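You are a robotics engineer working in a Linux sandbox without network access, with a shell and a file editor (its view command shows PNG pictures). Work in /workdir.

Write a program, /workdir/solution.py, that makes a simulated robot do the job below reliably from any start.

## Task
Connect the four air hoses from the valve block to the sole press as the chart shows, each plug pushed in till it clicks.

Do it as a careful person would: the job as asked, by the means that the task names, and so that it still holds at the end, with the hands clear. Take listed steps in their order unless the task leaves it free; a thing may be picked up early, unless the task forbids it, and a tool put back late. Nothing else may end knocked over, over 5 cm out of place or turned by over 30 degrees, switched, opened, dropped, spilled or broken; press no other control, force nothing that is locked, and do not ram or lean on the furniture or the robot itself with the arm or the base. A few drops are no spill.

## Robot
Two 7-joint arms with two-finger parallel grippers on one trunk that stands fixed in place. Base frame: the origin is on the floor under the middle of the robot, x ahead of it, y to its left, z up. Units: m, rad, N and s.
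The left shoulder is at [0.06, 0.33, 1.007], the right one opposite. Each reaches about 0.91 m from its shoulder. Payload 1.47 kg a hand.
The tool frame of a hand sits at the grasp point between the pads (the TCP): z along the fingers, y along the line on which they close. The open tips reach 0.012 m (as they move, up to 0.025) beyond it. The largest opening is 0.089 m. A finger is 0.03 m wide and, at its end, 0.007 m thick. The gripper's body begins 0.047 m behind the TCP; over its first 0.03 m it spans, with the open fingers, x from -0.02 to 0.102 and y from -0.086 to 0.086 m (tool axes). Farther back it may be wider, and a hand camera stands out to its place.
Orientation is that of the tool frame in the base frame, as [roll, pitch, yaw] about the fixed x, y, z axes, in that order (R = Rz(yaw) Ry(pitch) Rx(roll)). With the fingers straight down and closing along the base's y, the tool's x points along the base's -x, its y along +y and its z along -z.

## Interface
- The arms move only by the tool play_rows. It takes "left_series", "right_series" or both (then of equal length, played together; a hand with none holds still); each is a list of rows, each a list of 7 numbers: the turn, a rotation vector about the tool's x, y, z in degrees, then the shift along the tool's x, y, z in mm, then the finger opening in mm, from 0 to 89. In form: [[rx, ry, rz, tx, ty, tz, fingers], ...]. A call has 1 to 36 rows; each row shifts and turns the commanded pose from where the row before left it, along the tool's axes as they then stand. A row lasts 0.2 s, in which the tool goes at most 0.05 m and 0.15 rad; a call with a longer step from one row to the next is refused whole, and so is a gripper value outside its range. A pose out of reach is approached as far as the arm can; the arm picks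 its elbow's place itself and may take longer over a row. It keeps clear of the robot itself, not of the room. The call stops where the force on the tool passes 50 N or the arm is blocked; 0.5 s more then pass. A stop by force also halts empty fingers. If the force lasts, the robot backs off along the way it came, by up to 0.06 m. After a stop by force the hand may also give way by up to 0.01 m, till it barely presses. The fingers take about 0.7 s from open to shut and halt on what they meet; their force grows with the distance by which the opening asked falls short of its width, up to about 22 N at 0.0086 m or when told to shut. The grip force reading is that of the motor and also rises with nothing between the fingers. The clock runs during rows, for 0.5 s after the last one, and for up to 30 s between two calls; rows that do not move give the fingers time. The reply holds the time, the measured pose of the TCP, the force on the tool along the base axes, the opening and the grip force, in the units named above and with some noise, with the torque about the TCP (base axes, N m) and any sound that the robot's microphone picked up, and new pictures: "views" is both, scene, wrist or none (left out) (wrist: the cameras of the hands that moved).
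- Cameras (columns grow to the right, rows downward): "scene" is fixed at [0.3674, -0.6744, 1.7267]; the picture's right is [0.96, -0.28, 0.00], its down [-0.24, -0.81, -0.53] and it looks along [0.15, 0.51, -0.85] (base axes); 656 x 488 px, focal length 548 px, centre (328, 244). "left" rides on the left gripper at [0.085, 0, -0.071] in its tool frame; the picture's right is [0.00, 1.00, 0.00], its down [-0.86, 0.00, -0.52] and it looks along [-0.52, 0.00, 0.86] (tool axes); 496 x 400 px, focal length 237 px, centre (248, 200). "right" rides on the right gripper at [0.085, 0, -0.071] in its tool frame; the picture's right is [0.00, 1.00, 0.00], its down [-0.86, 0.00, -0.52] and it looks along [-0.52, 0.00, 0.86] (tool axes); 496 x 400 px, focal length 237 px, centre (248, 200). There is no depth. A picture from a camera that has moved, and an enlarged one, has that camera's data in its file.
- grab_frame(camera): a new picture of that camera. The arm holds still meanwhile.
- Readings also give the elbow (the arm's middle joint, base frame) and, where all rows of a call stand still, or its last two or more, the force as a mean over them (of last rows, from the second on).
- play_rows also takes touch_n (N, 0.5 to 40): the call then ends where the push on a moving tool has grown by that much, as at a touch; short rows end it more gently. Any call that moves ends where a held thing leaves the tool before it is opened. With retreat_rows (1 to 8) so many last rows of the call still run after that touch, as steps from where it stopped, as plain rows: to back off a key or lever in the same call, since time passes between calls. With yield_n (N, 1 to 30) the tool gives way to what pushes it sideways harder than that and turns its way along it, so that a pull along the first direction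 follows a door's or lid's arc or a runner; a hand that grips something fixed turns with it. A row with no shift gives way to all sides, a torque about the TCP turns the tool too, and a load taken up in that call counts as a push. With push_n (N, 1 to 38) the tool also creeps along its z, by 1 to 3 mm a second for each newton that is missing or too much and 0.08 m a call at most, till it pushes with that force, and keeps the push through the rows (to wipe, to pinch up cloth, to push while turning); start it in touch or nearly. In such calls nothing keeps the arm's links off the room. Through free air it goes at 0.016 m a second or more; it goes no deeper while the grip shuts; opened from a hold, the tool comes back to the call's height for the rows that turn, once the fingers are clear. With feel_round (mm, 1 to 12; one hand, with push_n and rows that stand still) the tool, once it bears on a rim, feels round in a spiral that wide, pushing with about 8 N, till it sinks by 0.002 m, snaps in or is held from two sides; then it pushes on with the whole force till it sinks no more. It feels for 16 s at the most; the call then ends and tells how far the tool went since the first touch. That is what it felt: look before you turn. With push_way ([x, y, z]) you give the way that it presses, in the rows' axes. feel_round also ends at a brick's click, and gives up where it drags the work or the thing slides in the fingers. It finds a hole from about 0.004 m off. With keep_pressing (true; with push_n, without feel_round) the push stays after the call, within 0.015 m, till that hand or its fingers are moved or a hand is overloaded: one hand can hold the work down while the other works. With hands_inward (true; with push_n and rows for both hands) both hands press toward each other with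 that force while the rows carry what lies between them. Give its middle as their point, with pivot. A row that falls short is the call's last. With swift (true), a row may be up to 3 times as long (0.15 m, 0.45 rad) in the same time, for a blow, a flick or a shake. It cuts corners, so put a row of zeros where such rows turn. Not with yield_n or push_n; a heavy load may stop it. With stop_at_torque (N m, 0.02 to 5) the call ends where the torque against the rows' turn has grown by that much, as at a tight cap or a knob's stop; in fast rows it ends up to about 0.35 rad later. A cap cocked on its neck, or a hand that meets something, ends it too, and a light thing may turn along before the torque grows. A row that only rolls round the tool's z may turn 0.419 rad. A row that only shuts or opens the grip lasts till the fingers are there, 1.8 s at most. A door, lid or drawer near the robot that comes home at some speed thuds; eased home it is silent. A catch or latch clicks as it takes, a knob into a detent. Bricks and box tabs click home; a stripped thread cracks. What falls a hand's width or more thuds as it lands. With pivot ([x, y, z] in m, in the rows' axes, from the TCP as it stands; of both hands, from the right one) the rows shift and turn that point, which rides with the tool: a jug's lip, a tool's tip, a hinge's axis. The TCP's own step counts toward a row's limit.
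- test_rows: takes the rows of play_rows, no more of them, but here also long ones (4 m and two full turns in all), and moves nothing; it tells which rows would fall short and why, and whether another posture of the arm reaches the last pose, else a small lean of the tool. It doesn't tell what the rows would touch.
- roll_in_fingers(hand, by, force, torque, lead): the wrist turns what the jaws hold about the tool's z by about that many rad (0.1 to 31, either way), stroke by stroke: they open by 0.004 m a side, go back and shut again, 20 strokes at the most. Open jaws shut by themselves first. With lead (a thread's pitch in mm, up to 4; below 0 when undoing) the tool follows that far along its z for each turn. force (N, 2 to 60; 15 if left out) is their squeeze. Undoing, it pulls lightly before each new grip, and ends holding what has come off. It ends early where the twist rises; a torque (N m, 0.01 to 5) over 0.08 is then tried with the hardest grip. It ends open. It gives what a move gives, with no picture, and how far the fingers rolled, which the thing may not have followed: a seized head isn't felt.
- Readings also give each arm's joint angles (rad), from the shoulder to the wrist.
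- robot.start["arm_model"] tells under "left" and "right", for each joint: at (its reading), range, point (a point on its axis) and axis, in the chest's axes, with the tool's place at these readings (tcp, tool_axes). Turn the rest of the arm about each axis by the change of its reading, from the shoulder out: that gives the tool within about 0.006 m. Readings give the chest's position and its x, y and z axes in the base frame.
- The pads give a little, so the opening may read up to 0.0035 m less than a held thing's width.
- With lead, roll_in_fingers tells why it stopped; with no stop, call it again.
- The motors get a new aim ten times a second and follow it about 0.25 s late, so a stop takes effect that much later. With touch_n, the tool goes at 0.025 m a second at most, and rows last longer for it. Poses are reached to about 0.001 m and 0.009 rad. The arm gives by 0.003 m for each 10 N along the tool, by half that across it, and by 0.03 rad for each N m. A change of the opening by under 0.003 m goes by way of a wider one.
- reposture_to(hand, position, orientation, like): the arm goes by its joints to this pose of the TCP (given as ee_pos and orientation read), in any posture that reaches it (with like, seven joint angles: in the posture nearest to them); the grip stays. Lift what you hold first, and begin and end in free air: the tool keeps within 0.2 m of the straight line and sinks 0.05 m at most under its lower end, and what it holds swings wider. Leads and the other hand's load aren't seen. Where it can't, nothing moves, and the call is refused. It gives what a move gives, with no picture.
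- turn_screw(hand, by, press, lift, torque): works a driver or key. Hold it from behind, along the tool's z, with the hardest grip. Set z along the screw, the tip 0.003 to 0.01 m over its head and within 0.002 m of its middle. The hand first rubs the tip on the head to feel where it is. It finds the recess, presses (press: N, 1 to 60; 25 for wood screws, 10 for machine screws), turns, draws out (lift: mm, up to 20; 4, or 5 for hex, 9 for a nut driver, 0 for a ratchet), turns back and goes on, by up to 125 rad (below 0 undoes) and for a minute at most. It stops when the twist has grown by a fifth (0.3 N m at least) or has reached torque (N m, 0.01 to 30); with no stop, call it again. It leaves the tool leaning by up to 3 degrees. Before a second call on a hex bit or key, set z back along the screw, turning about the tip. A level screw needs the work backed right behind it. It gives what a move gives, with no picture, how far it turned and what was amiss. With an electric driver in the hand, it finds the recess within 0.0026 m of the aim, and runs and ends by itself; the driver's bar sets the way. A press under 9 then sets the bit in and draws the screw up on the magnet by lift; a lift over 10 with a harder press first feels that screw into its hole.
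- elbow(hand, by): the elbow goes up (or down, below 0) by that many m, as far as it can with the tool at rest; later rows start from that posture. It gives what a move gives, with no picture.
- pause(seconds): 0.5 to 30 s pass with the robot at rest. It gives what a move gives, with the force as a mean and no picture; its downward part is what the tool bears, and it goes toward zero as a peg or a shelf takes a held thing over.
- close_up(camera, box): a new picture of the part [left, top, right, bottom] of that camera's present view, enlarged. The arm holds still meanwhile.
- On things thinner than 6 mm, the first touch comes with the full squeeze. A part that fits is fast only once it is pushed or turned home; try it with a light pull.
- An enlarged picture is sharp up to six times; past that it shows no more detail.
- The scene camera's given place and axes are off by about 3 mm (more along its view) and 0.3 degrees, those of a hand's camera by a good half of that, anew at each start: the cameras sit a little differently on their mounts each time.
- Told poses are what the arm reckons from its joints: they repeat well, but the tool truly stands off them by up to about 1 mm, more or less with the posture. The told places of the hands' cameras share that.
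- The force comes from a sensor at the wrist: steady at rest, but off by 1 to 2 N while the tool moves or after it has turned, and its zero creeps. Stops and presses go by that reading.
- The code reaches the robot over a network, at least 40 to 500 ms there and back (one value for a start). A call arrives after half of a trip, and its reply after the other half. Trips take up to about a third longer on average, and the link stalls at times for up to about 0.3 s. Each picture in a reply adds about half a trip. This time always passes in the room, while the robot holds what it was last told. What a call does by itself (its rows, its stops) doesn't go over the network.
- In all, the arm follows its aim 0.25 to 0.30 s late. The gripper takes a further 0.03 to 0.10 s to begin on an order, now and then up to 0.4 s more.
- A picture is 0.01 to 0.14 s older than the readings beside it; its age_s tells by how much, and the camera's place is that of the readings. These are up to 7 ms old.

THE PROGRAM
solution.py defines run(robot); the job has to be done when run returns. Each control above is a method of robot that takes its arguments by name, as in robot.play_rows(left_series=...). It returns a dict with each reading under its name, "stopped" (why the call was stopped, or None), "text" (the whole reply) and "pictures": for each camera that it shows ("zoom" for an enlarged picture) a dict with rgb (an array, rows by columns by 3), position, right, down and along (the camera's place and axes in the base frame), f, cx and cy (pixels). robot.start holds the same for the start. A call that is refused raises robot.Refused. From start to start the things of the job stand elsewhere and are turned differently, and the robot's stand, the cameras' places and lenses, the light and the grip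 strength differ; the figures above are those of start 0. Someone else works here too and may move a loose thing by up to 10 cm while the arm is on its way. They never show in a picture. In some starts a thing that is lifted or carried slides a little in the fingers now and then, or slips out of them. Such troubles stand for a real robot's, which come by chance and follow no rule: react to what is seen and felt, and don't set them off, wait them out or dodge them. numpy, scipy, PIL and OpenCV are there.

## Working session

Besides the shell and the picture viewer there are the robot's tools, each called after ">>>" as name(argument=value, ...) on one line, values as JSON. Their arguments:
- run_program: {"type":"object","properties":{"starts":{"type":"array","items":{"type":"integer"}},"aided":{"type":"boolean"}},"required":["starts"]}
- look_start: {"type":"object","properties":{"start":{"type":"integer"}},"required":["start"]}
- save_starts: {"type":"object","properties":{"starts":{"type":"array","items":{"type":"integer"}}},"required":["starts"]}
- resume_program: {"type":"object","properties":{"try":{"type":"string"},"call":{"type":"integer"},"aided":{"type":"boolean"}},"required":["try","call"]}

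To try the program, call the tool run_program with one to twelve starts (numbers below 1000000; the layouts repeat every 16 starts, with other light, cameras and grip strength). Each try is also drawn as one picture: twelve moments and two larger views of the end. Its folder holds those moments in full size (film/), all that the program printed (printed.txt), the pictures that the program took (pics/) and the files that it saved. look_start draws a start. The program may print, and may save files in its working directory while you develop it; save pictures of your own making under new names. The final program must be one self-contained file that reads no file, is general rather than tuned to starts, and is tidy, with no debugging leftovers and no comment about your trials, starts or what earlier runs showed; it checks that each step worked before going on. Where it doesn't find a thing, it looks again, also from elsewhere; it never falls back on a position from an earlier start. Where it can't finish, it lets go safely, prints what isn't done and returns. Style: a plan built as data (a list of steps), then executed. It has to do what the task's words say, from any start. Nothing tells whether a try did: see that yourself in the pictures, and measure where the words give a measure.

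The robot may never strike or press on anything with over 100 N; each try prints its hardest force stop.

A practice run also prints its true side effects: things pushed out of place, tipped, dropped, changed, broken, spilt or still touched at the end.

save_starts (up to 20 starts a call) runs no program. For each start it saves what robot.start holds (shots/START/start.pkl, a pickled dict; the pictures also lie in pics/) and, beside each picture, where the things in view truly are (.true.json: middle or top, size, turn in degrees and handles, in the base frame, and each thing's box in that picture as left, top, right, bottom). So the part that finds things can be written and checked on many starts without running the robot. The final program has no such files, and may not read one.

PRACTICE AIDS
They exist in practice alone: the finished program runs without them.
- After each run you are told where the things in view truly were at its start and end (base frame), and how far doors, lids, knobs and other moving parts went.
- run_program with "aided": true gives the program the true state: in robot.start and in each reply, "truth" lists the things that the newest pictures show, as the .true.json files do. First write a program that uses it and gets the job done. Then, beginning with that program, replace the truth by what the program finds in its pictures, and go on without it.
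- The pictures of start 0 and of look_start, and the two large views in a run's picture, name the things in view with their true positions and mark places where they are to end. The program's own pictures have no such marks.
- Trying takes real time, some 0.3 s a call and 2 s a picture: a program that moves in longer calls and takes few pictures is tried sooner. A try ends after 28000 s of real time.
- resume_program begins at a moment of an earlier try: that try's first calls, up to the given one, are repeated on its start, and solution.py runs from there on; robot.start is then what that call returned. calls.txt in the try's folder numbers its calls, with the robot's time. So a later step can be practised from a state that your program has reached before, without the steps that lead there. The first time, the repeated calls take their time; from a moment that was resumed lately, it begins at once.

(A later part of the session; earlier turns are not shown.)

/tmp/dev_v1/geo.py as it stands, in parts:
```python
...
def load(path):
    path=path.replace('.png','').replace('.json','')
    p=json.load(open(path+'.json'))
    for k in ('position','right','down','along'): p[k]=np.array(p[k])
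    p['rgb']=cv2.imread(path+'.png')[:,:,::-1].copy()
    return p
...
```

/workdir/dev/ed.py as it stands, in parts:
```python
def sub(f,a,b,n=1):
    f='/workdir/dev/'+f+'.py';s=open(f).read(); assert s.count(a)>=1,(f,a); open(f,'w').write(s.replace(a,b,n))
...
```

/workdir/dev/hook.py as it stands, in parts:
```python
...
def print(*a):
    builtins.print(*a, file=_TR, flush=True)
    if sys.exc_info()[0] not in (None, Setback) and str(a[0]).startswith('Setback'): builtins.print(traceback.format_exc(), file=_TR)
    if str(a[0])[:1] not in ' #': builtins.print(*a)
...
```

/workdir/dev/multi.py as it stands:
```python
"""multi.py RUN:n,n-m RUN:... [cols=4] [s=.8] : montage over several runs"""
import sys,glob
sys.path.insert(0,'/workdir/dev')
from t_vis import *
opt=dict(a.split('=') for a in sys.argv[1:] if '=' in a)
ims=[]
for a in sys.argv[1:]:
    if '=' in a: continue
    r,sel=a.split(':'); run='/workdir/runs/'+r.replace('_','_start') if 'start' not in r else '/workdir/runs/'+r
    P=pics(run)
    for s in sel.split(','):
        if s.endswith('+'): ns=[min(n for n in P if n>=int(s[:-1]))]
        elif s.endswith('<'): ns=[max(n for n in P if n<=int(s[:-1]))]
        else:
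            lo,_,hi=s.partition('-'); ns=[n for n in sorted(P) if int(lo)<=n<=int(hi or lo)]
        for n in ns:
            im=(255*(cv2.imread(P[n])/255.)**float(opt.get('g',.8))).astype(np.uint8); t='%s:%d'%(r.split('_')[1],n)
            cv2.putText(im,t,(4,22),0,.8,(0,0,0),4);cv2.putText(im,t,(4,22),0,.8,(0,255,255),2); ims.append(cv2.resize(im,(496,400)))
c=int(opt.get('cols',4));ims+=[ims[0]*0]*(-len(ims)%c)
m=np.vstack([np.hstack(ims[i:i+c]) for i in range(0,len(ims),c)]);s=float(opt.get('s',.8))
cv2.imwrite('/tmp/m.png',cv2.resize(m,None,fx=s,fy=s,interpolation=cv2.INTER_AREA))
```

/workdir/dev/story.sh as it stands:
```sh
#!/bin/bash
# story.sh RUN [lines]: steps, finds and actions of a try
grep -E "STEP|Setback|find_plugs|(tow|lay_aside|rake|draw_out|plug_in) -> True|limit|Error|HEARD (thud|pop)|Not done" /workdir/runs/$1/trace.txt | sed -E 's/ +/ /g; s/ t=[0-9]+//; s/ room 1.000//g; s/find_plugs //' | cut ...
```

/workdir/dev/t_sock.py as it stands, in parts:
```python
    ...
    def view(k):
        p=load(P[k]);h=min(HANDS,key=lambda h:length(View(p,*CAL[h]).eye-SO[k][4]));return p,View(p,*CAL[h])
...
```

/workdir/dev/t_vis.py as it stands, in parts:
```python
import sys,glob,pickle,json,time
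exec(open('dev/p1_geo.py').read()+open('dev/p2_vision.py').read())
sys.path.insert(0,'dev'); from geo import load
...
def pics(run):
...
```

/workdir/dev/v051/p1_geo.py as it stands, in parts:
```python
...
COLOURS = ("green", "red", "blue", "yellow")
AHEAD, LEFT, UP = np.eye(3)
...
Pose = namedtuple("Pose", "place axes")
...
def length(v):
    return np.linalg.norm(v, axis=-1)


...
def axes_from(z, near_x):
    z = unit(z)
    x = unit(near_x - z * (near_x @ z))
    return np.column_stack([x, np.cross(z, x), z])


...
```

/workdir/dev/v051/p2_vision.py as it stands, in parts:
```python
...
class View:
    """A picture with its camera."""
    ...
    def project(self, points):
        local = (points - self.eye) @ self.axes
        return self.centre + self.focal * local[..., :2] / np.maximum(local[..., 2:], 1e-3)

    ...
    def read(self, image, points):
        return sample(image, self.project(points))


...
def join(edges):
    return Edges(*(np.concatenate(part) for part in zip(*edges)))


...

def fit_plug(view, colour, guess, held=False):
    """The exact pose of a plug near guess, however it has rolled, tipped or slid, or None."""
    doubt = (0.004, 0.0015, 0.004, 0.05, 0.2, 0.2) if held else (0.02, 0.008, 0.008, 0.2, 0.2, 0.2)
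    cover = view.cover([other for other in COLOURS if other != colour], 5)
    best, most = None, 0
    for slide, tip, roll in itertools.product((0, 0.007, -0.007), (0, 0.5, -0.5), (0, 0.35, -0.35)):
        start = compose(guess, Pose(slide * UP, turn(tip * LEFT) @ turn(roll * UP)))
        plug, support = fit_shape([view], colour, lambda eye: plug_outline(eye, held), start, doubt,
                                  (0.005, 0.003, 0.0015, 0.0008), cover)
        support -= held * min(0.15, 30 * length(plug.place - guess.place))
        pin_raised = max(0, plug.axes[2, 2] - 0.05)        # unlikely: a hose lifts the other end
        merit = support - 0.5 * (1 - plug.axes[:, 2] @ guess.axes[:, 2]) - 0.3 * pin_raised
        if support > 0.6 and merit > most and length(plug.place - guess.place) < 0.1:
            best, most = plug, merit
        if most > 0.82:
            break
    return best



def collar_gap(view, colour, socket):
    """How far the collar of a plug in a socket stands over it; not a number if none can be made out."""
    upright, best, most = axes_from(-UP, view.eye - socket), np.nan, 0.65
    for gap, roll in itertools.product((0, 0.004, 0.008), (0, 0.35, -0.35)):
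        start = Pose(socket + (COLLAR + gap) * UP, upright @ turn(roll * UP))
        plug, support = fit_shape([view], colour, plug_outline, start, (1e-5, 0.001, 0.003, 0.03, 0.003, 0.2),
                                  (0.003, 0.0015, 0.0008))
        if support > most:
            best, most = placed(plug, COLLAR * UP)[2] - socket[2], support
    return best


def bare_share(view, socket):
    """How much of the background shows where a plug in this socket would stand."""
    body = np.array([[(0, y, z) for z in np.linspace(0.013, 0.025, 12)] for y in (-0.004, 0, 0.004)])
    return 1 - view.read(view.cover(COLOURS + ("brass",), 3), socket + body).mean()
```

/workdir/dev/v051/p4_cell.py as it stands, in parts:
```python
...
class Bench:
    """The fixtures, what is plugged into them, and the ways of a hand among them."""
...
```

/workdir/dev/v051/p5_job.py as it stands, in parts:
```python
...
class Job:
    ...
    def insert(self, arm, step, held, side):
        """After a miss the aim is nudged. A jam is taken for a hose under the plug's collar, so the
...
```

View /tmp/m.png

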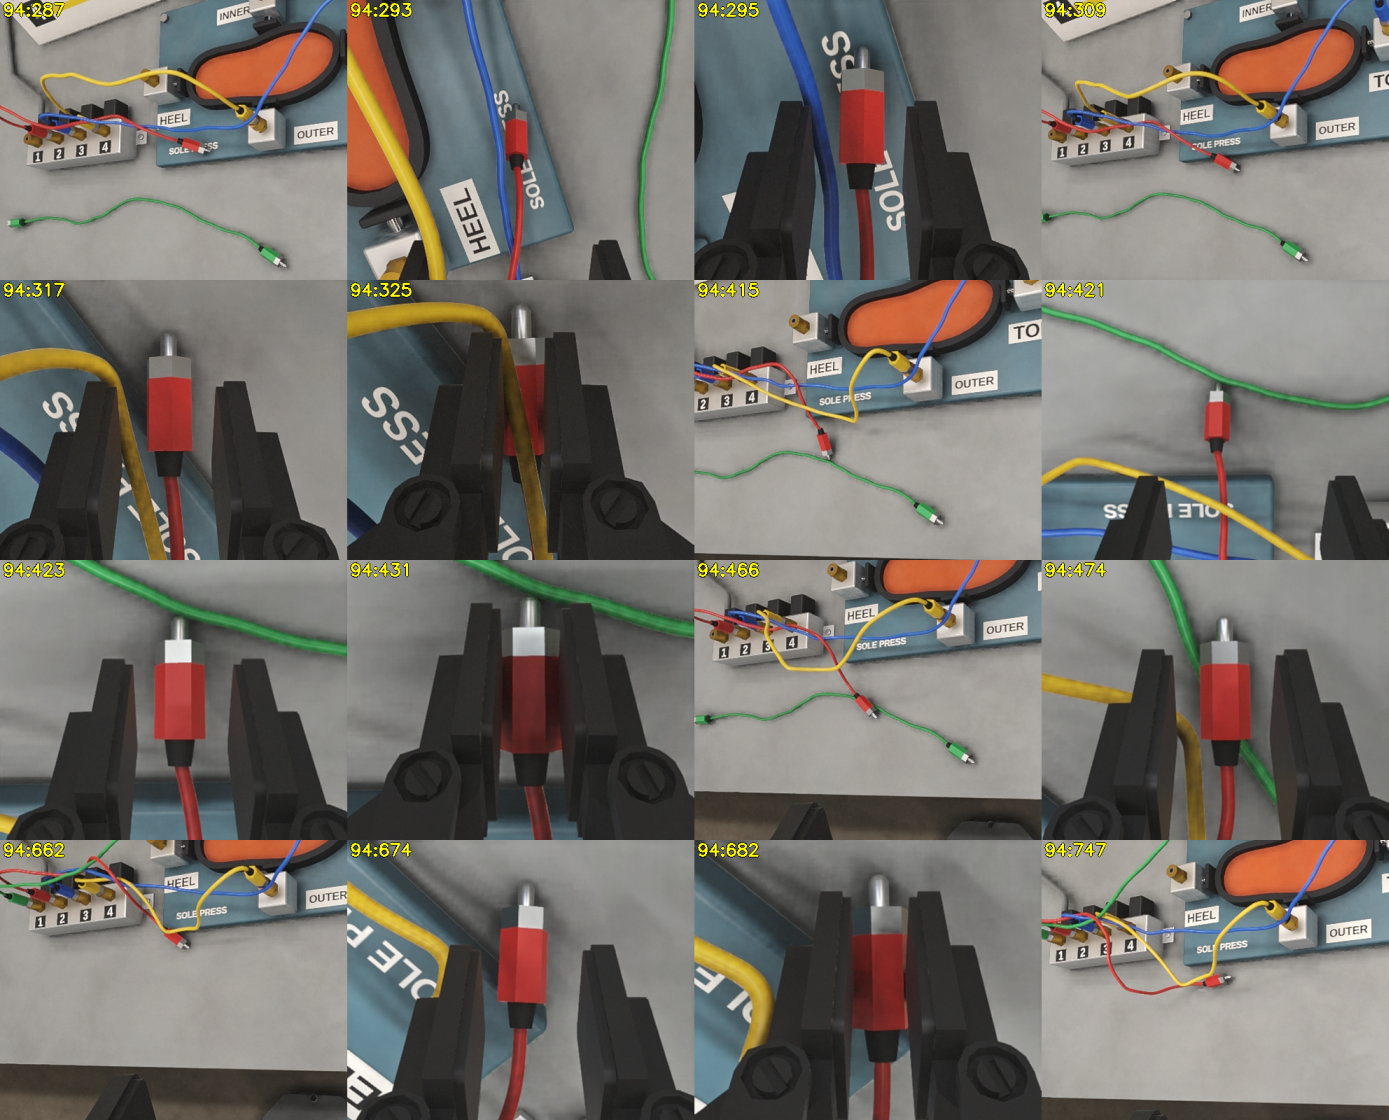

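```bash
cd /workdir; for s in 82 154 83 77; do echo "=== $s"; bash dev/story.sh 051_start$s 200 | cut -c1-200; done
```

```text
=== 82
 #26 yellow -> [P([ 0.4022 -0.0252 0.7473] z=[0.035 0.999 0. ] room 0.018), P([ 0.4234 -0.4199 0.7473] z=[ 0.105 -0.995 0. ])]
#26 STEP ('yellow', 'OUTER', '4')
 #28 yellow -> [P([ 0.4021 -0.0095 0.7473] z=[-0.035 0.999 0. ] room 0.015), P([ 0.4232 -0.4197 0.7473] z=[ 0.105 -0.995 0. ])]
 #64 plug_in -> True
#68 STEP ('yellow', '4', 'OUTER')
 #69 yellow -> [P([0.3979 0.0097 0.7473] z=[-0.035 0.999 0. ] room 0.009)]
#69 STEP ('yellow', '4', 'OUTER')
 #73 yellow -> [P([0.398 0.0023 0.75 ] z=[-0.097 0.995 0.011] room 0.009)]
 #95 lay_aside -> True
#99 STEP ('yellow', '4', 'OUTER')
 #103 yellow -> [P([0.4079 0.1253 0.7504] z=[-0.88 0.475 0.017])]
 #136 plug_in -> True
 #143 blue -> [P([0.4044 0.231 0.7473] z=[0.309 0.951 0. ] room 0.023), P([ 0.3707 -0.3431 0.7473] z=[-0.035 -0.999 0. ])]
#143 STEP ('blue', 'TOE', '3')
 #145 blue -> [P([0.4045 0.231 0.7473] z=[0.309 0.951 0. ] room 0.023), P([ 0.3705 -0.3427 0.7473] z=[-0.035 -0.999 0. ])]
 #178 plug_in -> True
#182 STEP ('blue', '3', 'TOE')
 #183 blue -> [P([0.4052 0.2152 0.7473] z=[-0.035 0.999 0. ] room 0.009)]
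#183 STEP ('blue', '3', 'TOE')
 #187 blue -> [P([0.4043 0.2212 0.7506] z=[-0.094 0.995 -0.025] room 0.009)]
 #206 lay_aside -> True
#210 STEP ('blue', '3', 'TOE')
 #214 blue -> [P([0.369 0.1836 0.749 ] z=[-0.178 0.984 0.017])]
 #248 plug_in -> True
 #254 red -> [P([0.4691 0.0215 0.7473] z=[ 0.035 -0.999 0. ]), P([0.4642 0.4128 0.7473] z=[-0.035 0.999 0. ])]
#254 STEP ('red', '2', 'HEEL')
 #256 red -> [P([0.4691 0.0215 0.7473] z=[-0.035 -0.999 0. ]), P([0.4643 0.413 0.7473] z=[-0.105 0.995 0. ])]
 #289 plug_in -> True
#293 STEP ('red', 'HEEL', '2')
 #294 red -> [P([0.4511 0.0006 0.7473] z=[-0.438 -0.899 0. ])]
 #326 plug_in -> True
 #334 green -> [P([ 0.4804 -0.0482 0.7473] z=[ 0.174 -0.985 0. ]), P([0.4195 0.4104 0.7473] z=[-0.5 0.866 0. ])]
#334 STEP ('green', 'INNER', '1')
 #336 green -> [P([ 0.4852 -0.0226 0.7473] z=[-0.5 -0.866 0. ]), P([0.4195 0.4104 0.7473] z=[-0.5 0.866 0. ])]
 #338 green -> [P([ 0.4851 -0.0225 0.7473] z=[-0.438 -0.899 0. ]), P([0.4195 0.4103 0.7473] z=[-0.5 0.866 0. ])]
#338 STEP ('green', '1', 'INNER')
 #340 green -> [P([ 0.4852 -0.0226 0.7473] z=[-0.438 -0.899 0. ]), P([0.4195 0.4104 0.7473] z=[-0.5 0.866 0. ])]
 #374 plug_in -> True
#378 STEP ('green', 'INNER', '1')
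 #382 green -> [P([ 0.4823 -0.049 0.7556] z=[-0.415 -0.866 -0.279])]
Setback: something is in the way of the left hand.
#391 STEP ('green', 'INNER', '1')
 #395 green -> [P([ 0.4822 -0.0504 0.7556] z=[-0.442 -0.857 -0.263])]
 #411 lay_aside -> True
#419 STEP ('green', 'INNER', '1')
 #423 green -> [P([ 0.4712 -0.0606 0.7484] z=[-0.327 -0.945 0.025])]
Setback: something is in the way of the left hand.
#432 STEP ('green', 'INNER', '1')
 #436 green -> [P([ 0.4711 -0.0609 0.7478] z=[-0.324 -0.946 0.011])]
Setback: the left fingers shut on nothing.
#454 STEP ('green', 'INNER', '1')
 #458 green -> [P([ 0.4705 -0.061 0.7477] z=[-0.304 -0.953 0.001])]
Setback: the left fingers shut on nothing.
#478 STEP ('green', 'INNER', '1')
 #482 green -> [P([ 0.4692 -0.0618 0.7477] z=[-0.256 -0.967 0.022])]
Setback: something lies over the green plug.
#489 STEP ('green', 'INNER', '1')
 #493 green -> [P([ 0.4692 -0.0621 0.7482] z=[-0.259 -0.966 0.023])]
 #525 plug_in -> True
=== 154
 #22 yellow -> [P([ 0.5259 -0.0487 0.7473] z=[0.035 0.999 0. ] room 0.010), P([ 0.5546 -0.4567 0.7473] z=[ 0.174 -0.985 0. ] room 0.013)]
#22 STEP ('yellow', 'OUTER', '4')
 #24 yellow -> [P([ 0.526 -0.0487 0.7473] z=[0.035 0.999 0. ] room 0.009), P([ 0.5546 -0.4566 0.7473] z=[ 0.105 -0.995 0. ] room 0.013)]
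 #26 yellow -> [P([ 0.526 -0.0487 0.7473] z=[-0.035 0.999 0. ] room 0.009), P([ 0.5546 -0.4567 0.7473] z=[ 0.105 -0.995 0. ] room 0.013)]
#26 STEP ('yellow', 'OUTER', '4')
 #34 yellow -> [P([ 0.5249 -0.0532 0.75 ] z=[0.018 1. 0.018] room 0.009), P([ 0.5554 -0.4567 0.7507] z=[ 0.113 -0.993 0.024] room 0.012)]
 #51 lay_aside -> True
 #57 yellow -> [P([ 0.5257 -0.0499 0.7473] z=[-0.035 0.999 0. ] room 0.010), P([ 0.5093 -0.4562 0.7473] z=[-0.309 -0.951 0. ])]
#57 STEP ('yellow', 'OUTER', '4')
 #65 yellow -> [P([ 0.5245 -0.0546 0.7504] z=[0.001 1. 0.024] room 0.009), P([ 0.5095 -0.4574 0.7506] z=[-0.29 -0.956 0.034])]
 #99 plug_in -> True
#103 STEP ('yellow', '4', 'OUTER')
 #104 yellow -> [P([ 0.5307 -0.051 0.7473] z=[0.242 0.97 0. ] room 0.010)]
#104 STEP ('yellow', '4', 'OUTER')
 #108 yellow -> [P([ 0.5289 -0.0562 0.7509] z=[0.272 0.962 0.015] room 0.010)]
 #125 lay_aside -> True
#129 STEP ('yellow', '4', 'OUTER')
 #133 yellow -> [P([0.5394 0.0098 0.7502] z=[-0.042 0.999 0.017] room 0.030)]
 #168 plug_in -> True
 #175 blue -> [P([0.4738 0.0678 0.7473] z=[-0.719 0.695 0. ]), P([ 0.6479 -0.4309 0.7473] z=[-0.309 -0.951 0. ])]
#175 STEP ('blue', 'TOE', '3')
 #177 blue -> [P([0.4784 0.061 0.7473] z=[-0.669 0.743 0. ]), P([ 0.6478 -0.4311 0.7473] z=[-0.309 -0.951 0. ])]
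 #211 plug_in -> True
#215 STEP ('blue', '3', 'TOE')
 #216 blue -> [P([0.485 0.0528 0.7473] z=[-0.559 0.829 0. ])]
 #250 plug_in -> True
 #256 red -> [P([ 0.5736 -0.1182 0.7473] z=[-0.035 -0.999 0. ] room 0.019), P([0.6003 0.259 0.7473] z=[0.105 0.995 0. ])]
#256 STEP ('red', '2', 'HEEL')
 #258 red -> [P([ 0.5735 -0.1184 0.7473] z=[-0.035 -0.999 0. ] room 0.019), P([0.6001 0.2593 0.7473] z=[0.105 0.995 0. ])]
 #292 plug_in -> True
#296 STEP ('red', 'HEEL', '2')
 #297 red -> [P([ 0.5743 -0.1082 0.7473] z=[-0.174 -0.985 0. ] room 0.014)]
#297 STEP ('red', 'HEEL', '2')
 #301 red -> [P([ 0.5726 -0.1139 0.7508] z=[-0.153 -0.986 0.059] room 0.018)]
Setback: the right fingers shut on nothing.
#325 STEP ('red', 'HEEL', '2')
 #329 red -> [P([ 0.5652 -0.1135 0.754 ] z=[-0.258 -0.961 0.101] room 0.015)]
 #345 lay_aside -> True
#349 STEP ('red', 'HEEL', '2')
 #353 red -> [P([ 0.5093 -0.0839 0.7489] z=[-0.565 -0.824 0.045])]
 #389 plug_in -> True
 #398 green -> [P([ 0.5853 -0.1246 0.7595] z=[-0.657 -0.603 -0.453]), P([0.4752 0.2531 0.7473] z=[-0.669 0.743 0. ])]
#398 STEP ('green', '1', 'INNER')
 #403 green -> [P([ 0.5848 -0.1246 0.7614] z=[-0.646 -0.601 -0.47 ]), P([0.4752 0.2533 0.7473] z=[-0.669 0.743 0. ])]
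 #437 plug_in -> True
#441 STEP ('green', 'INNER', '1')
 #445 green -> [P([ 0.5847 -0.1243 0.7595] z=[-0.686 -0.573 -0.448])]
Setback: the green plug sits badly in the fingers.
#468 STEP ('green', 'INNER', '1')
 #472 green -> [P([ 0.5802 -0.1219 0.7591] z=[-0.475 -0.752 -0.457])]
Setback: the green plug sits badly in the fingers.
#495 STEP ('green', 'INNER', '1')
 #499 green -> [P([ 0.5748 -0.1228 0.7635] z=[-0.242 -0.845 -0.478])]
 #513 lay_aside -> True
#517 STEP ('green', 'INNER', '1')
 #521 green -> [P([ 0.5292 -0.142 0.754 ] z=[-0.471 -0.779 -0.415])]
 #554 plug_in -> True
=== 83
 #20 yellow -> [P([ 0.569 -0.1839 0.7481] z=[ 0.035 -0.999 0. ]), P([0.5786 0.2256 0.7481] z=[0.105 0.995 0. ] room 0.017)]
#20 STEP ('yellow', 'OUTER', '4')
 #22 yellow -> [P([ 0.5686 -0.1747 0.7481] z=[ 0.105 -0.995 0. ]), P([0.5788 0.2258 0.7481] z=[0.105 0.995 0. ] room 0.017)]
 #55 plug_in -> True
#59 STEP ('yellow', '4', 'OUTER')
 #60 yellow -> [P([0.5859 0.2299 0.7481] z=[-0.5 0.866 0. ] room 0.027)]
#60 STEP ('yellow', '4', 'OUTER')
 #64 yellow -> [P([0.5828 0.2342 0.7531] z=[-0.533 0.845 0.032] room 0.022)]
 #100 plug_in -> True
 #106 blue -> [P([ 0.4549 -0.1789 0.7481] z=[-0.035 -0.999 0. ]), P([0.5084 0.4074 0.7481] z=[0.242 0.97 0. ])]
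#106 STEP ('blue', '3', 'TOE')
 #108 blue -> [P([ 0.4549 -0.1714 0.7481] z=[-0.105 -0.995 0. ]), P([0.5086 0.4074 0.7481] z=[0.242 0.97 0. ])]
 #140 plug_in -> True
#144 STEP ('blue', 'TOE', '3')
 #145 blue -> [P([ 0.4567 -0.1526 0.7481] z=[-0.105 -0.995 0. ])]
 #177 plug_in -> True
 #183 red -> [P([0.5668 0.0954 0.7481] z=[ 0.035 -0.999 0. ]), P([0.5664 0.4865 0.7481] z=[-0.035 0.999 0. ])]
#183 STEP ('red', '2', 'HEEL')
 #185 red -> [P([0.5668 0.0955 0.7481] z=[-0.035 -0.999 0. ]), P([0.5663 0.4864 0.7481] z=[-0.035 0.999 0. ])]
 #217 plug_in -> True
#221 STEP ('red', 'HEEL', '2')
 #222 red -> [P([0.5471 0.0636 0.7481] z=[-0.5 -0.866 0. ])]
 #257 plug_in -> True
 #266 green -> [P([0.4984 0.4068 0.7481] z=[-0.766 0.643 0. ]), P([0.5706 0.0071 0.7481] z=[-0.5 -0.866 0. ])]
#266 STEP ('green', '1', 'INNER')
 #268 green -> [P([0.4983 0.4069 0.7481] z=[-0.766 0.643 0. ]), P([ 0.5663 -0.0137 0.7481] z=[-0.99 -0.139 0. ])]
 #300 plug_in -> True
#304 STEP ('green', 'INNER', '1')
 #305 green -> [P([0.5796 0.0242 0.7481] z=[-0.5 -0.866 0. ])]
#305 STEP ('green', 'INNER', '1')
 #309 green -> [P([0.5747 0.0126 0.7545] z=[-0.494 -0.751 -0.438])]
Setback: the green hose is caught.
#332 STEP ('green', 'INNER', '1')
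 #339 green -> [P([0.5674 0.0065 0.7587] z=[-0.551 -0.671 -0.496])]
 #355 lay_aside -> True
#363 STEP ('green', 'INNER', '1')
 #367 green -> [P([0.5749 0.0048 0.7549] z=[-0.509 -0.729 -0.458])]
 #381 lay_aside -> True
#387 STEP ('green', 'INNER', '1')
 #391 green -> [P([0.5317 0.0076 0.7558] z=[-0.59 -0.751 -0.296])]
 #395 play_rows None HEARD pop []
 #428 plug_in -> True
#469 STEP ('yellow', 'OUTER', '4')
 #495 yellow -> [P([ 0.8126 -0.0594 0.8099] z=[-0.5 -0.248 -0.83 ])]
 #513 draw_out -> True
#517 STEP ('yellow', 'OUTER', '4')
 #522 yellow -> [P([0.524 0.0816 0.7512] z=[ 0.978 -0.206 -0.03 ])]
Setback: the yellow plug doesn't lie as it was seen.
#530 STEP ('yellow', 'OUTER', '4')
 #534 yellow -> [P([0.5203 0.0793 0.7527] z=[-0.866 0.499 0.03 ])]
 #567 plug_in -> True
=== 77
 #22 yellow -> [P([0.4629 0.032 0.7476] z=[-0.438 0.899 0. ]), P([ 0.5515 -0.3518 0.7476] z=[ 0.174 -0.985 0. ])]
#22 STEP ('yellow', 'OUTER', '4')
 #24 yellow -> [P([0.4628 0.0322 0.7476] z=[-0.438 0.899 0. ]), P([ 0.5517 -0.3519 0.7476] z=[ 0.174 -0.985 0. ])]
 #57 plug_in -> True
#61 STEP ('yellow', '4', 'OUTER')
 #62 yellow -> [P([0.4711 0.0306 0.7476] z=[-0.242 0.97 0. ] room 0.029)]
 #95 plug_in -> True
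 #102 blue -> [P([0.4327 0.3759 0.7476] z=[0.035 0.999 0. ]), P([ 0.4482 -0.2042 0.7476] z=[ 0.035 -0.999 0. ])]
#102 STEP ('blue', '3', 'TOE')
 #104 blue -> [P([0.4325 0.3757 0.7476] z=[0.035 0.999 0. ]), P([ 0.4479 -0.2041 0.7476] z=[-0.035 -0.999 0. ])]
 #138 plug_in -> True
#142 STEP ('blue', 'TOE', '3')
 #143 blue -> [P([ 0.4526 -0.1874 0.7476] z=[-0.309 -0.951 0. ])]
 #175 plug_in -> True
 #181 red -> [P([0.5118 0.131 0.7476] z=[ 0.035 -0.999 0. ]), P([0.4558 0.5175 0.7476] z=[-0.174 0.985 0. ])]
#181 STEP ('red', '2', 'HEEL')
 #183 red -> [P([0.5119 0.1309 0.7476] z=[ 0.035 -0.999 0. ]), P([0.4557 0.5177 0.7476] z=[-0.174 0.985 0. ])]
 #217 plug_in -> True
#221 STEP ('red', 'HEEL', '2')
 #222 red -> [P([0.4969 0.1345 0.7476] z=[-0.174 -0.985 0. ])]
 #297 plug_in -> True
 #302 green -> [P([0.5034 0.3397 0.7476] z=[-0.719 0.695 0. ]), P([ 0.5219 -0.1082 0.7476] z=[-0.309 -0.951 0. ])]
#302 STEP ('green', 'INNER', '1')
 #304 green -> [P([0.5036 0.3399 0.7476] z=[-0.669 0.743 0. ]), P([ 0.5287 -0.096 0.7476] z=[-0.242 -0.97 0. ])]
 #306 green -> [P([0.5035 0.3399 0.7476] z=[-0.719 0.695 0. ]), P([ 0.5286 -0.0961 0.7476] z=[-0.242 -0.97 0. ])]
#306 STEP ('green', 'INNER', '1')
 #314 green -> [P([0.5014 0.3428 0.7511] z=[-0.714 0.68 -0.165]), P([ 0.5268 -0.1026 0.7485] z=[-0.289 -0.957 0.017])]
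 #328 lay_aside -> True
 #334 green -> [P([0.503 0.34 0.7476] z=[-0.669 0.743 0. ]), P([ 0.4806 -0.085 0.7476] z=[-0.616 -0.788 0. ])]
#334 STEP ('green', 'INNER', '1')
 #342 green -> [P([0.5009 0.3431 0.7512] z=[-0.705 0.688 -0.172]), P([ 0.4766 -0.0898 0.7483] z=[-0.644 -0.765 0.011])]
 #355 lay_aside -> True
 #361 green -> [P([0.4965 0.3327 0.7476] z=[-0.669 0.743 0. ]), P([ 0.4466 -0.0671 0.7476] z=[-0.848 -0.53 0. ])]
#361 STEP ('green', 'INNER', '1')
 #369 green -> [P([0.4948 0.3361 0.7521] z=[-0.643 0.745 -0.178]), P([ 0.4429 -0.0706 0.748 ] z=[-0.788 -0.615 0.008])]
Setback: the right hand can't bring the green plug to INNER.
 #390 green -> [P([0.4965 0.3326 0.7476] z=[-0.719 0.695 0. ]), P([ 0.4461 -0.0673 0.7476] z=[-0.848 -0.53 0. ])]
#390 STEP ('green', 'INNER', '1')
 #398 green -> [P([0.4948 0.3363 0.7519] z=[-0.645 0.744 -0.174]), P([ 0.4429 -0.0701 0.748 ] z=[-0.788 -0.615 0.005])]
 #412 lay_aside -> True
 #418 green -> [P([0.5183 0.3062 0.7476] z=[-0.719 0.695 0. ]), P([ 0.4445 -0.1074 0.7476] z=[-0.719 -0.695 0. ])]
#418 STEP ('green', 'INNER', '1')
 #426 green -> [P([0.5162 0.3099 0.7538] z=[-0.651 0.693 -0.31 ]), P([ 0.4408 -0.111 0.7487] z=[-0.649 -0.761 0.014])]
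 #464 plug_in -> True
#468 STEP ('green', '1', 'INNER')
 #469 green -> [P([0.5474 0.2255 0.7476] z=[-0.719 0.695 0. ])]
#469 STEP ('green', '1', 'INNER')
 #473 green -> [P([0.5452 0.2321 0.7561] z=[-0.67 0.579 -0.464])]
 #506 plug_in -> True
```

```bash
cd /workdir; grep -h "collar_gap" runs/051_start*/trace.txt | awk '{n[$4]++; if($6=="nan") m[$4]++} END{for(k in n) print k,n[k],m[k]}'; grep "collar_gap.*nan" runs/051_start*/trace.txt | grep -v start94 | cut -c1-90; python dev/multi.py 051_68:443,448,453,458 051_82:544,549,531,534 051_83:451,452,592,593 051_94:1227,1228,1229,1230 cols=4 s=.7
```

```text
red 70 14
yellow 74 18
blue 74 3
green 74 
runs/051_start68/trace.txt:  #444 t=902 collar_gap red -> nan
runs/051_start68/trace.txt:  #449 t=908 collar_gap red -> nan
runs/051_start68/trace.txt:  #454 t=912 collar_gap red -> nan
runs/051_start68/trace.txt:  #459 t=919 collar_gap red -> nan
runs/051_start77/trace.txt:  #521 t=1104 collar_gap red -> nan
runs/051_start82/trace.txt:  #534 t=1071 collar_gap yellow -> nan
runs/051_start82/trace.txt:  #545 t=1090 collar_gap red -> nan
runs/051_start82/trace.txt:  #583 t=1160 collar_gap yellow -> nan
runs/051_start82/trace.txt:  #594 t=1179 collar_gap red -> nan
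runs/051_start83/trace.txt:  #442 t=950 collar_gap yellow -> nan
runs/051_start83/trace.txt:  #453 t=970 collar_gap yellow -> nan
runs/051_start83/trace.txt:  #453 t=970 collar_gap red -> nan
runs/051_start83/trace.txt:  #458 t=974 collar_gap yellow -> nan
runs/051_start83/trace.txt:  #458 t=974 collar_gap red -> nan
runs/051_start83/trace.txt:  #463 t=981 collar_gap yellow -> nan
runs/051_start83/trace.txt:  #463 t=981 collar_gap red -> nan
runs/051_start83/trace.txt:  #468 t=988 collar_gap yellow -> nan
runs/051_start83/trace.txt:  #583 t=1259 collar_gap yellow -> nan
runs/051_start83/trace.txt:  #588 t=1267 collar_gap blue -> nan
runs/051_start83/trace.txt:  #594 t=1280 collar_gap red -> nan
runs/051_start83/trace.txt:  #599 t=1284 collar_gap red -> nan
runs/051_start83/trace.txt:  #604 t=1291 collar_gap yellow -> nan
runs/051_start83/trace.txt:  #658 t=1429 collar_gap red -> nan
runs/051_start83/trace.txt:  #663 t=1433 collar_gap red -> nan
runs/051_start83/trace.txt:  #668 t=1440 collar_gap yellow -> nan
```

View /tmp/m.png

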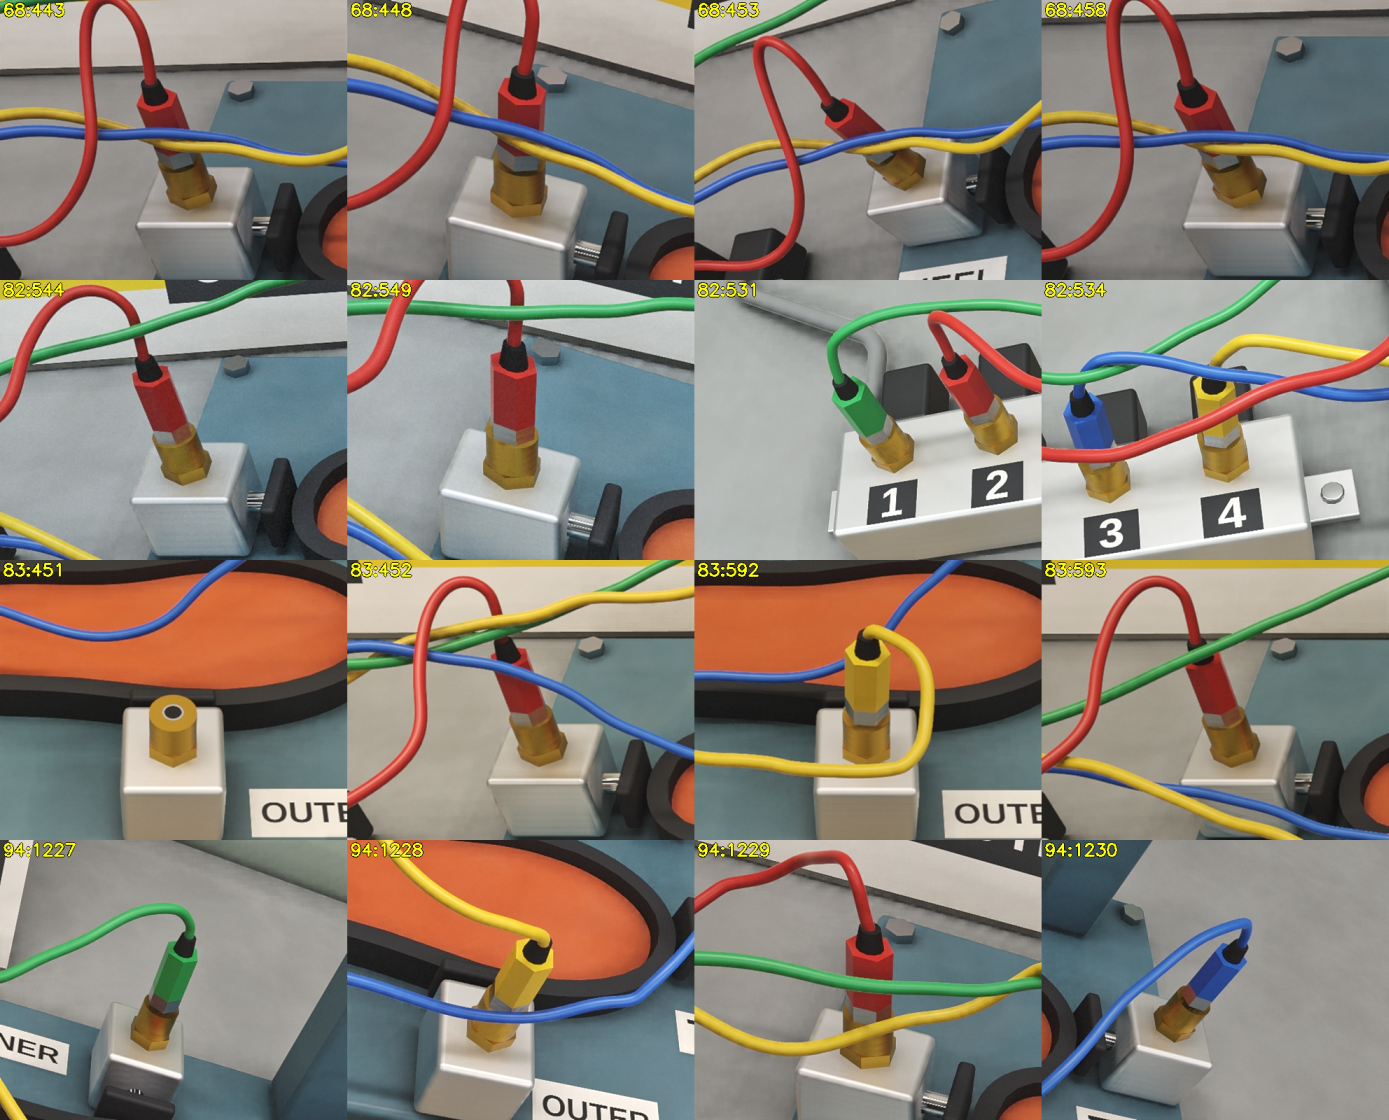

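```bash
cd /workdir; python - <<'EOF'
import sys; sys.path.insert(0,'dev')
from ed import *
sub('p2_vision','''    cover = view.cover([other for other in COLOURS if other != colour], 5)
    best, most = None, 0''','''    cover, best, most = other_hoses(view, colour), None, 0''')
sub('p2_vision','''def fit_plug(view''','''def other_hoses(view, colour):
    return view.cover([other for other in COLOURS if other != colour], 5)


def fit_plug(view''')
sub('p2_vision','''    upright, best, most = axes_from(-UP, view.eye - socket), np.nan, 0.65
''','''    upright = axes_from(-UP, view.eye - socket)
    cover, best, most = other_hoses(view, colour), np.nan, 0.62
''')
sub('p2_vision','''(0.003, 0.0015, 0.0008))
        if support > most:''','''(0.003, 0.0015, 0.0008), cover)
        if support > most:''')
EOF
cat > dev/t_gap3.py <<'EOF'
import sys; sys.path.insert(0,'dev')
from t_vis import *
import t_vis
exec(open('dev/p3_arm.py').read()+open('dev/p4_cell.py').read())
col={'1':'green','2':'red','3':'blue','4':'yellow','INNER':'green','HEEL':'red','TOE':'blue','OUTER':'yellow'}
S=[];fs=t_vis.fit_shape
def f(*a):
    r=fs(*a);S.append(r[1]);return r
t_vis.fit_shape=f
for run in sorted(glob.glob('runs/%s*'%sys.argv[1])):
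    L=pickle.load(open(run+'/log.pkl','rb'))
    st=[x for x in L if x[0]=='state'][-1]
    b=Bench(*(Pose(*p) for p in st[2])); cal=st[4]
    P=pics(run)
    ends=sorted({int(l.split()[0][1:]) for l in open(run+'/trace.txt') if 'collar_gap' in l})
    print(run)
    for e in ends:
        out=[]
        for n in range(e-3,e+1):
            if n not in P: continue
            s=load(P[n][:-4]); v=View(s)
            name=min(b.ports,key=lambda k:length(v.project(b.ports[k]+.01*UP)-v.size/2))
            fx=[p for F,p in b.fixtures if name in F['ports']][0]
            v=View(s,*cal[int(fx.place[1]<0)]); S.clear()
            out.append('%s %4.1f(%.2f b%.1f)'%(name[0],1000*collar_gap(v,col[name],b.ports[name]),max(S),bare_share(v,b.ports[name])))
        print('  ',e,' '.join(out))
EOF
python dev/t_gap3.py 051_start68;python dev/t_gap3.py 051_start83; python dev/t_gap3.py 051_start94
```

```text
runs/051_start68
   438 1  1.0(0.87 b0.0) 2  1.1(0.76 b0.0) 3  1.3(0.89 b0.0) 4  1.2(0.94 b0.0)
   444 I -0.6(0.73 b0.0) O -0.4(0.78 b0.0) H  nan(0.60 b0.0) T -0.6(0.72 b0.0)
   449 I -0.6(0.69 b0.0) O -0.1(0.81 b0.0) H  0.3(0.79 b0.0) T -0.3(0.71 b0.0)
   454 I -0.6(0.82 b0.0) O -0.5(0.81 b0.1) H  0.1(0.78 b0.0) T -0.4(0.85 b0.0)
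   459 I -0.9(0.82 b0.0) O  0.0(0.82 b0.1) H  0.2(0.75 b0.0) T -0.5(0.86 b0.0)
runs/051_start83
   437 1  1.6(0.76 b0.0) 2  1.0(0.84 b0.0) 3  1.5(0.78 b0.0) 4  4.2(0.79 b0.0)
   442 1  1.4(0.79 b0.0) 2  1.2(0.79 b0.0) 3  0.9(0.83 b0.0) 4  3.6(0.82 b0.0)
   447 1  1.1(0.79 b0.0) 2  0.8(0.80 b0.0) 3  1.0(0.78 b0.0) 4  3.8(0.80 b0.0)
   453 I  0.5(0.69 b0.0) O  nan(0.13 b0.8) H  0.1(0.64 b0.0) T  0.4(0.71 b0.0)
   458 I -0.2(0.75 b0.0) O  nan(0.13 b0.8) H -0.1(0.72 b0.0) T -0.4(0.72 b0.0)
   463 I  0.6(0.92 b0.0) O  nan(0.13 b0.8) H  0.0(0.79 b0.0) T -0.2(0.84 b0.0)
   468 I  0.1(0.92 b0.0) O  nan(0.12 b0.9) H  0.2(0.81 b0.0) T  0.2(0.80 b0.0)
   578 1  1.2(0.77 b0.0) 2  0.7(0.82 b0.0) 3  1.1(0.77 b0.0) 4  6.0(0.75 b0.0)
   583 1  1.0(0.76 b0.0) 2  0.8(0.78 b0.0) 3  0.6(0.83 b0.0) 4  nan(0.51 b0.0)
   588 1  0.9(0.81 b0.0) 2  0.7(0.80 b0.0) 3  0.7(0.74 b0.0) 4  6.2(0.73 b0.0)
   594 I  0.4(0.70 b0.0) O  2.5(0.77 b0.0) H  2.1(0.64 b0.0) T  0.2(0.71 b0.0)
   599 I -0.0(0.72 b0.0) O  2.2(0.78 b0.0) H  0.2(0.72 b0.0) T -0.2(0.73 b0.0)
   604 I  0.1(0.83 b0.0) O  nan(0.60 b0.0) H  0.1(0.90 b0.0) T -0.0(0.85 b0.0)
   609 I  0.3(0.81 b0.0) O  2.7(0.73 b0.0) H -0.1(0.81 b0.0) T  0.1(0.79 b0.0)
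   652 1  0.8(0.77 b0.0) 2  0.6(0.76 b0.0) 3  0.8(0.78 b0.0) 4  1.0(0.80 b0.0)
   658 I  0.4(0.69 b0.0) O  2.1(0.75 b0.0) H  3.2(0.63 b0.0) T  0.3(0.71 b0.0)
   663 I  0.1(0.71 b0.0) O  1.8(0.80 b0.0) H -0.1(0.73 b0.0) T -0.1(0.73 b0.0)
   668 I  0.6(0.84 b0.0) O  nan(0.52 b0.0) H  0.4(0.82 b0.0) T  0.1(0.85 b0.0)
runs/051_start94
   622 1 -0.2(0.83 b0.0) 2 -0.0(0.81 b0.0) 3  0.5(0.84 b0.0) 4  3.1(0.82 b0.0)
   627 1 -0.0(0.82 b0.0) 2  0.0(0.83 b0.0) 3  0.4(0.86 b0.0) 4  3.6(0.83 b0.0)
   632 1 -0.8(0.82 b0.0) 2 -0.3(0.82 b0.0) 3  0.3(0.86 b0.0) 4  2.1(0.89 b0.0)
   637 1  0.3(0.79 b0.0) 2  0.6(0.82 b0.0) 3  0.9(0.85 b0.0) 4  4.0(0.84 b0.0)
   642 I -0.4(0.66 b0.0) O  1.1(0.83 b0.0) T -1.5(0.77 b0.0)
   786 1  0.2(0.82 b0.0) 2 -0.0(0.80 b0.0) 3  3.9(0.83 b0.0) 4  nan(0.09 b1.0)
   791 1 -0.7(0.82 b0.0) 2 -0.6(0.82 b0.0) 3  3.4(0.83 b0.0) 4  nan(0.10 b1.0)
   796 1 -0.8(0.82 b0.0) 2 -0.3(0.81 b0.0) 3  2.6(0.87 b0.2) 4  nan(0.19 b1.0)
   801 1  0.5(0.79 b0.0) 2  0.1(0.80 b0.0) 3  3.2(0.86 b0.0) 4  nan(0.13 b1.0)
   806 I -2.0(0.79 b0.0) O  nan(0.13 b0.8) T -2.1(0.75 b0.1)
   810 I  0.2(0.86 b0.0) O  nan(0.13 b0.9) T -0.9(0.67 b0.2)
   814 I -1.0(0.85 b0.0) O  nan(0.11 b1.0) T -1.2(0.71 b0.1)
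   1130 1  1.3(0.84 b0.0) 2 -0.2(0.78 b0.0) 3  8.8(0.79 b0.0) 4  1.1(0.84 b0.0)
   1135 1  0.8(0.82 b0.0) 2 -0.3(0.77 b0.0) 3  8.0(0.80 b0.0) 4  1.2(0.81 b0.0)
   1140 1  0.2(0.83 b0.0) 2 -1.0(0.78 b0.0) 3  5.5(0.84 b0.0) 4 -0.1(0.90 b0.0)
   1145 1  1.5(0.81 b0.0) 2 -0.0(0.78 b0.0) 3  9.1(0.78 b0.0) 4  1.3(0.85 b0.0)
   1151 I -0.7(0.72 b0.0) O -2.1(0.83 b0.1) H -2.0(0.81 b0.0) T -1.1(0.79 b0.0)
   1177 1  1.0(0.85 b0.0) 2 -0.3(0.79 b0.0) 3  5.4(0.76 b0.0) 4  0.8(0.86 b0.0)
   1182 1  1.1(0.82 b0.0) 2  0.1(0.78 b0.0) 3  5.6(0.80 b0.0) 4  1.5(0.79 b0.0)
   1187 1  0.1(0.79 b0.0) 2 -1.4(0.74 b0.1) 3  4.6(0.87 b0.0) 4  0.3(0.89 b0.0)
   1192 1  1.5(0.81 b0.0) 2 -0.2(0.76 b0.0) 3  5.8(0.81 b0.0) 4  1.1(0.84 b0.0)
   1198 I -0.4(0.73 b0.0) O -1.7(0.85 b0.1) H -1.5(0.81 b0.0) T -0.8(0.78 b0.0)
   1224 1  1.2(0.85 b0.0) 2 -0.1(0.78 b0.0) 3  1.3(0.77 b0.0) 4  1.0(0.84 b0.0)
   1230 I -0.5(0.73 b0.0) O -1.8(0.86 b0.1) H -1.7(0.81 b0.0) T -0.7(0.75 b0.0)
```

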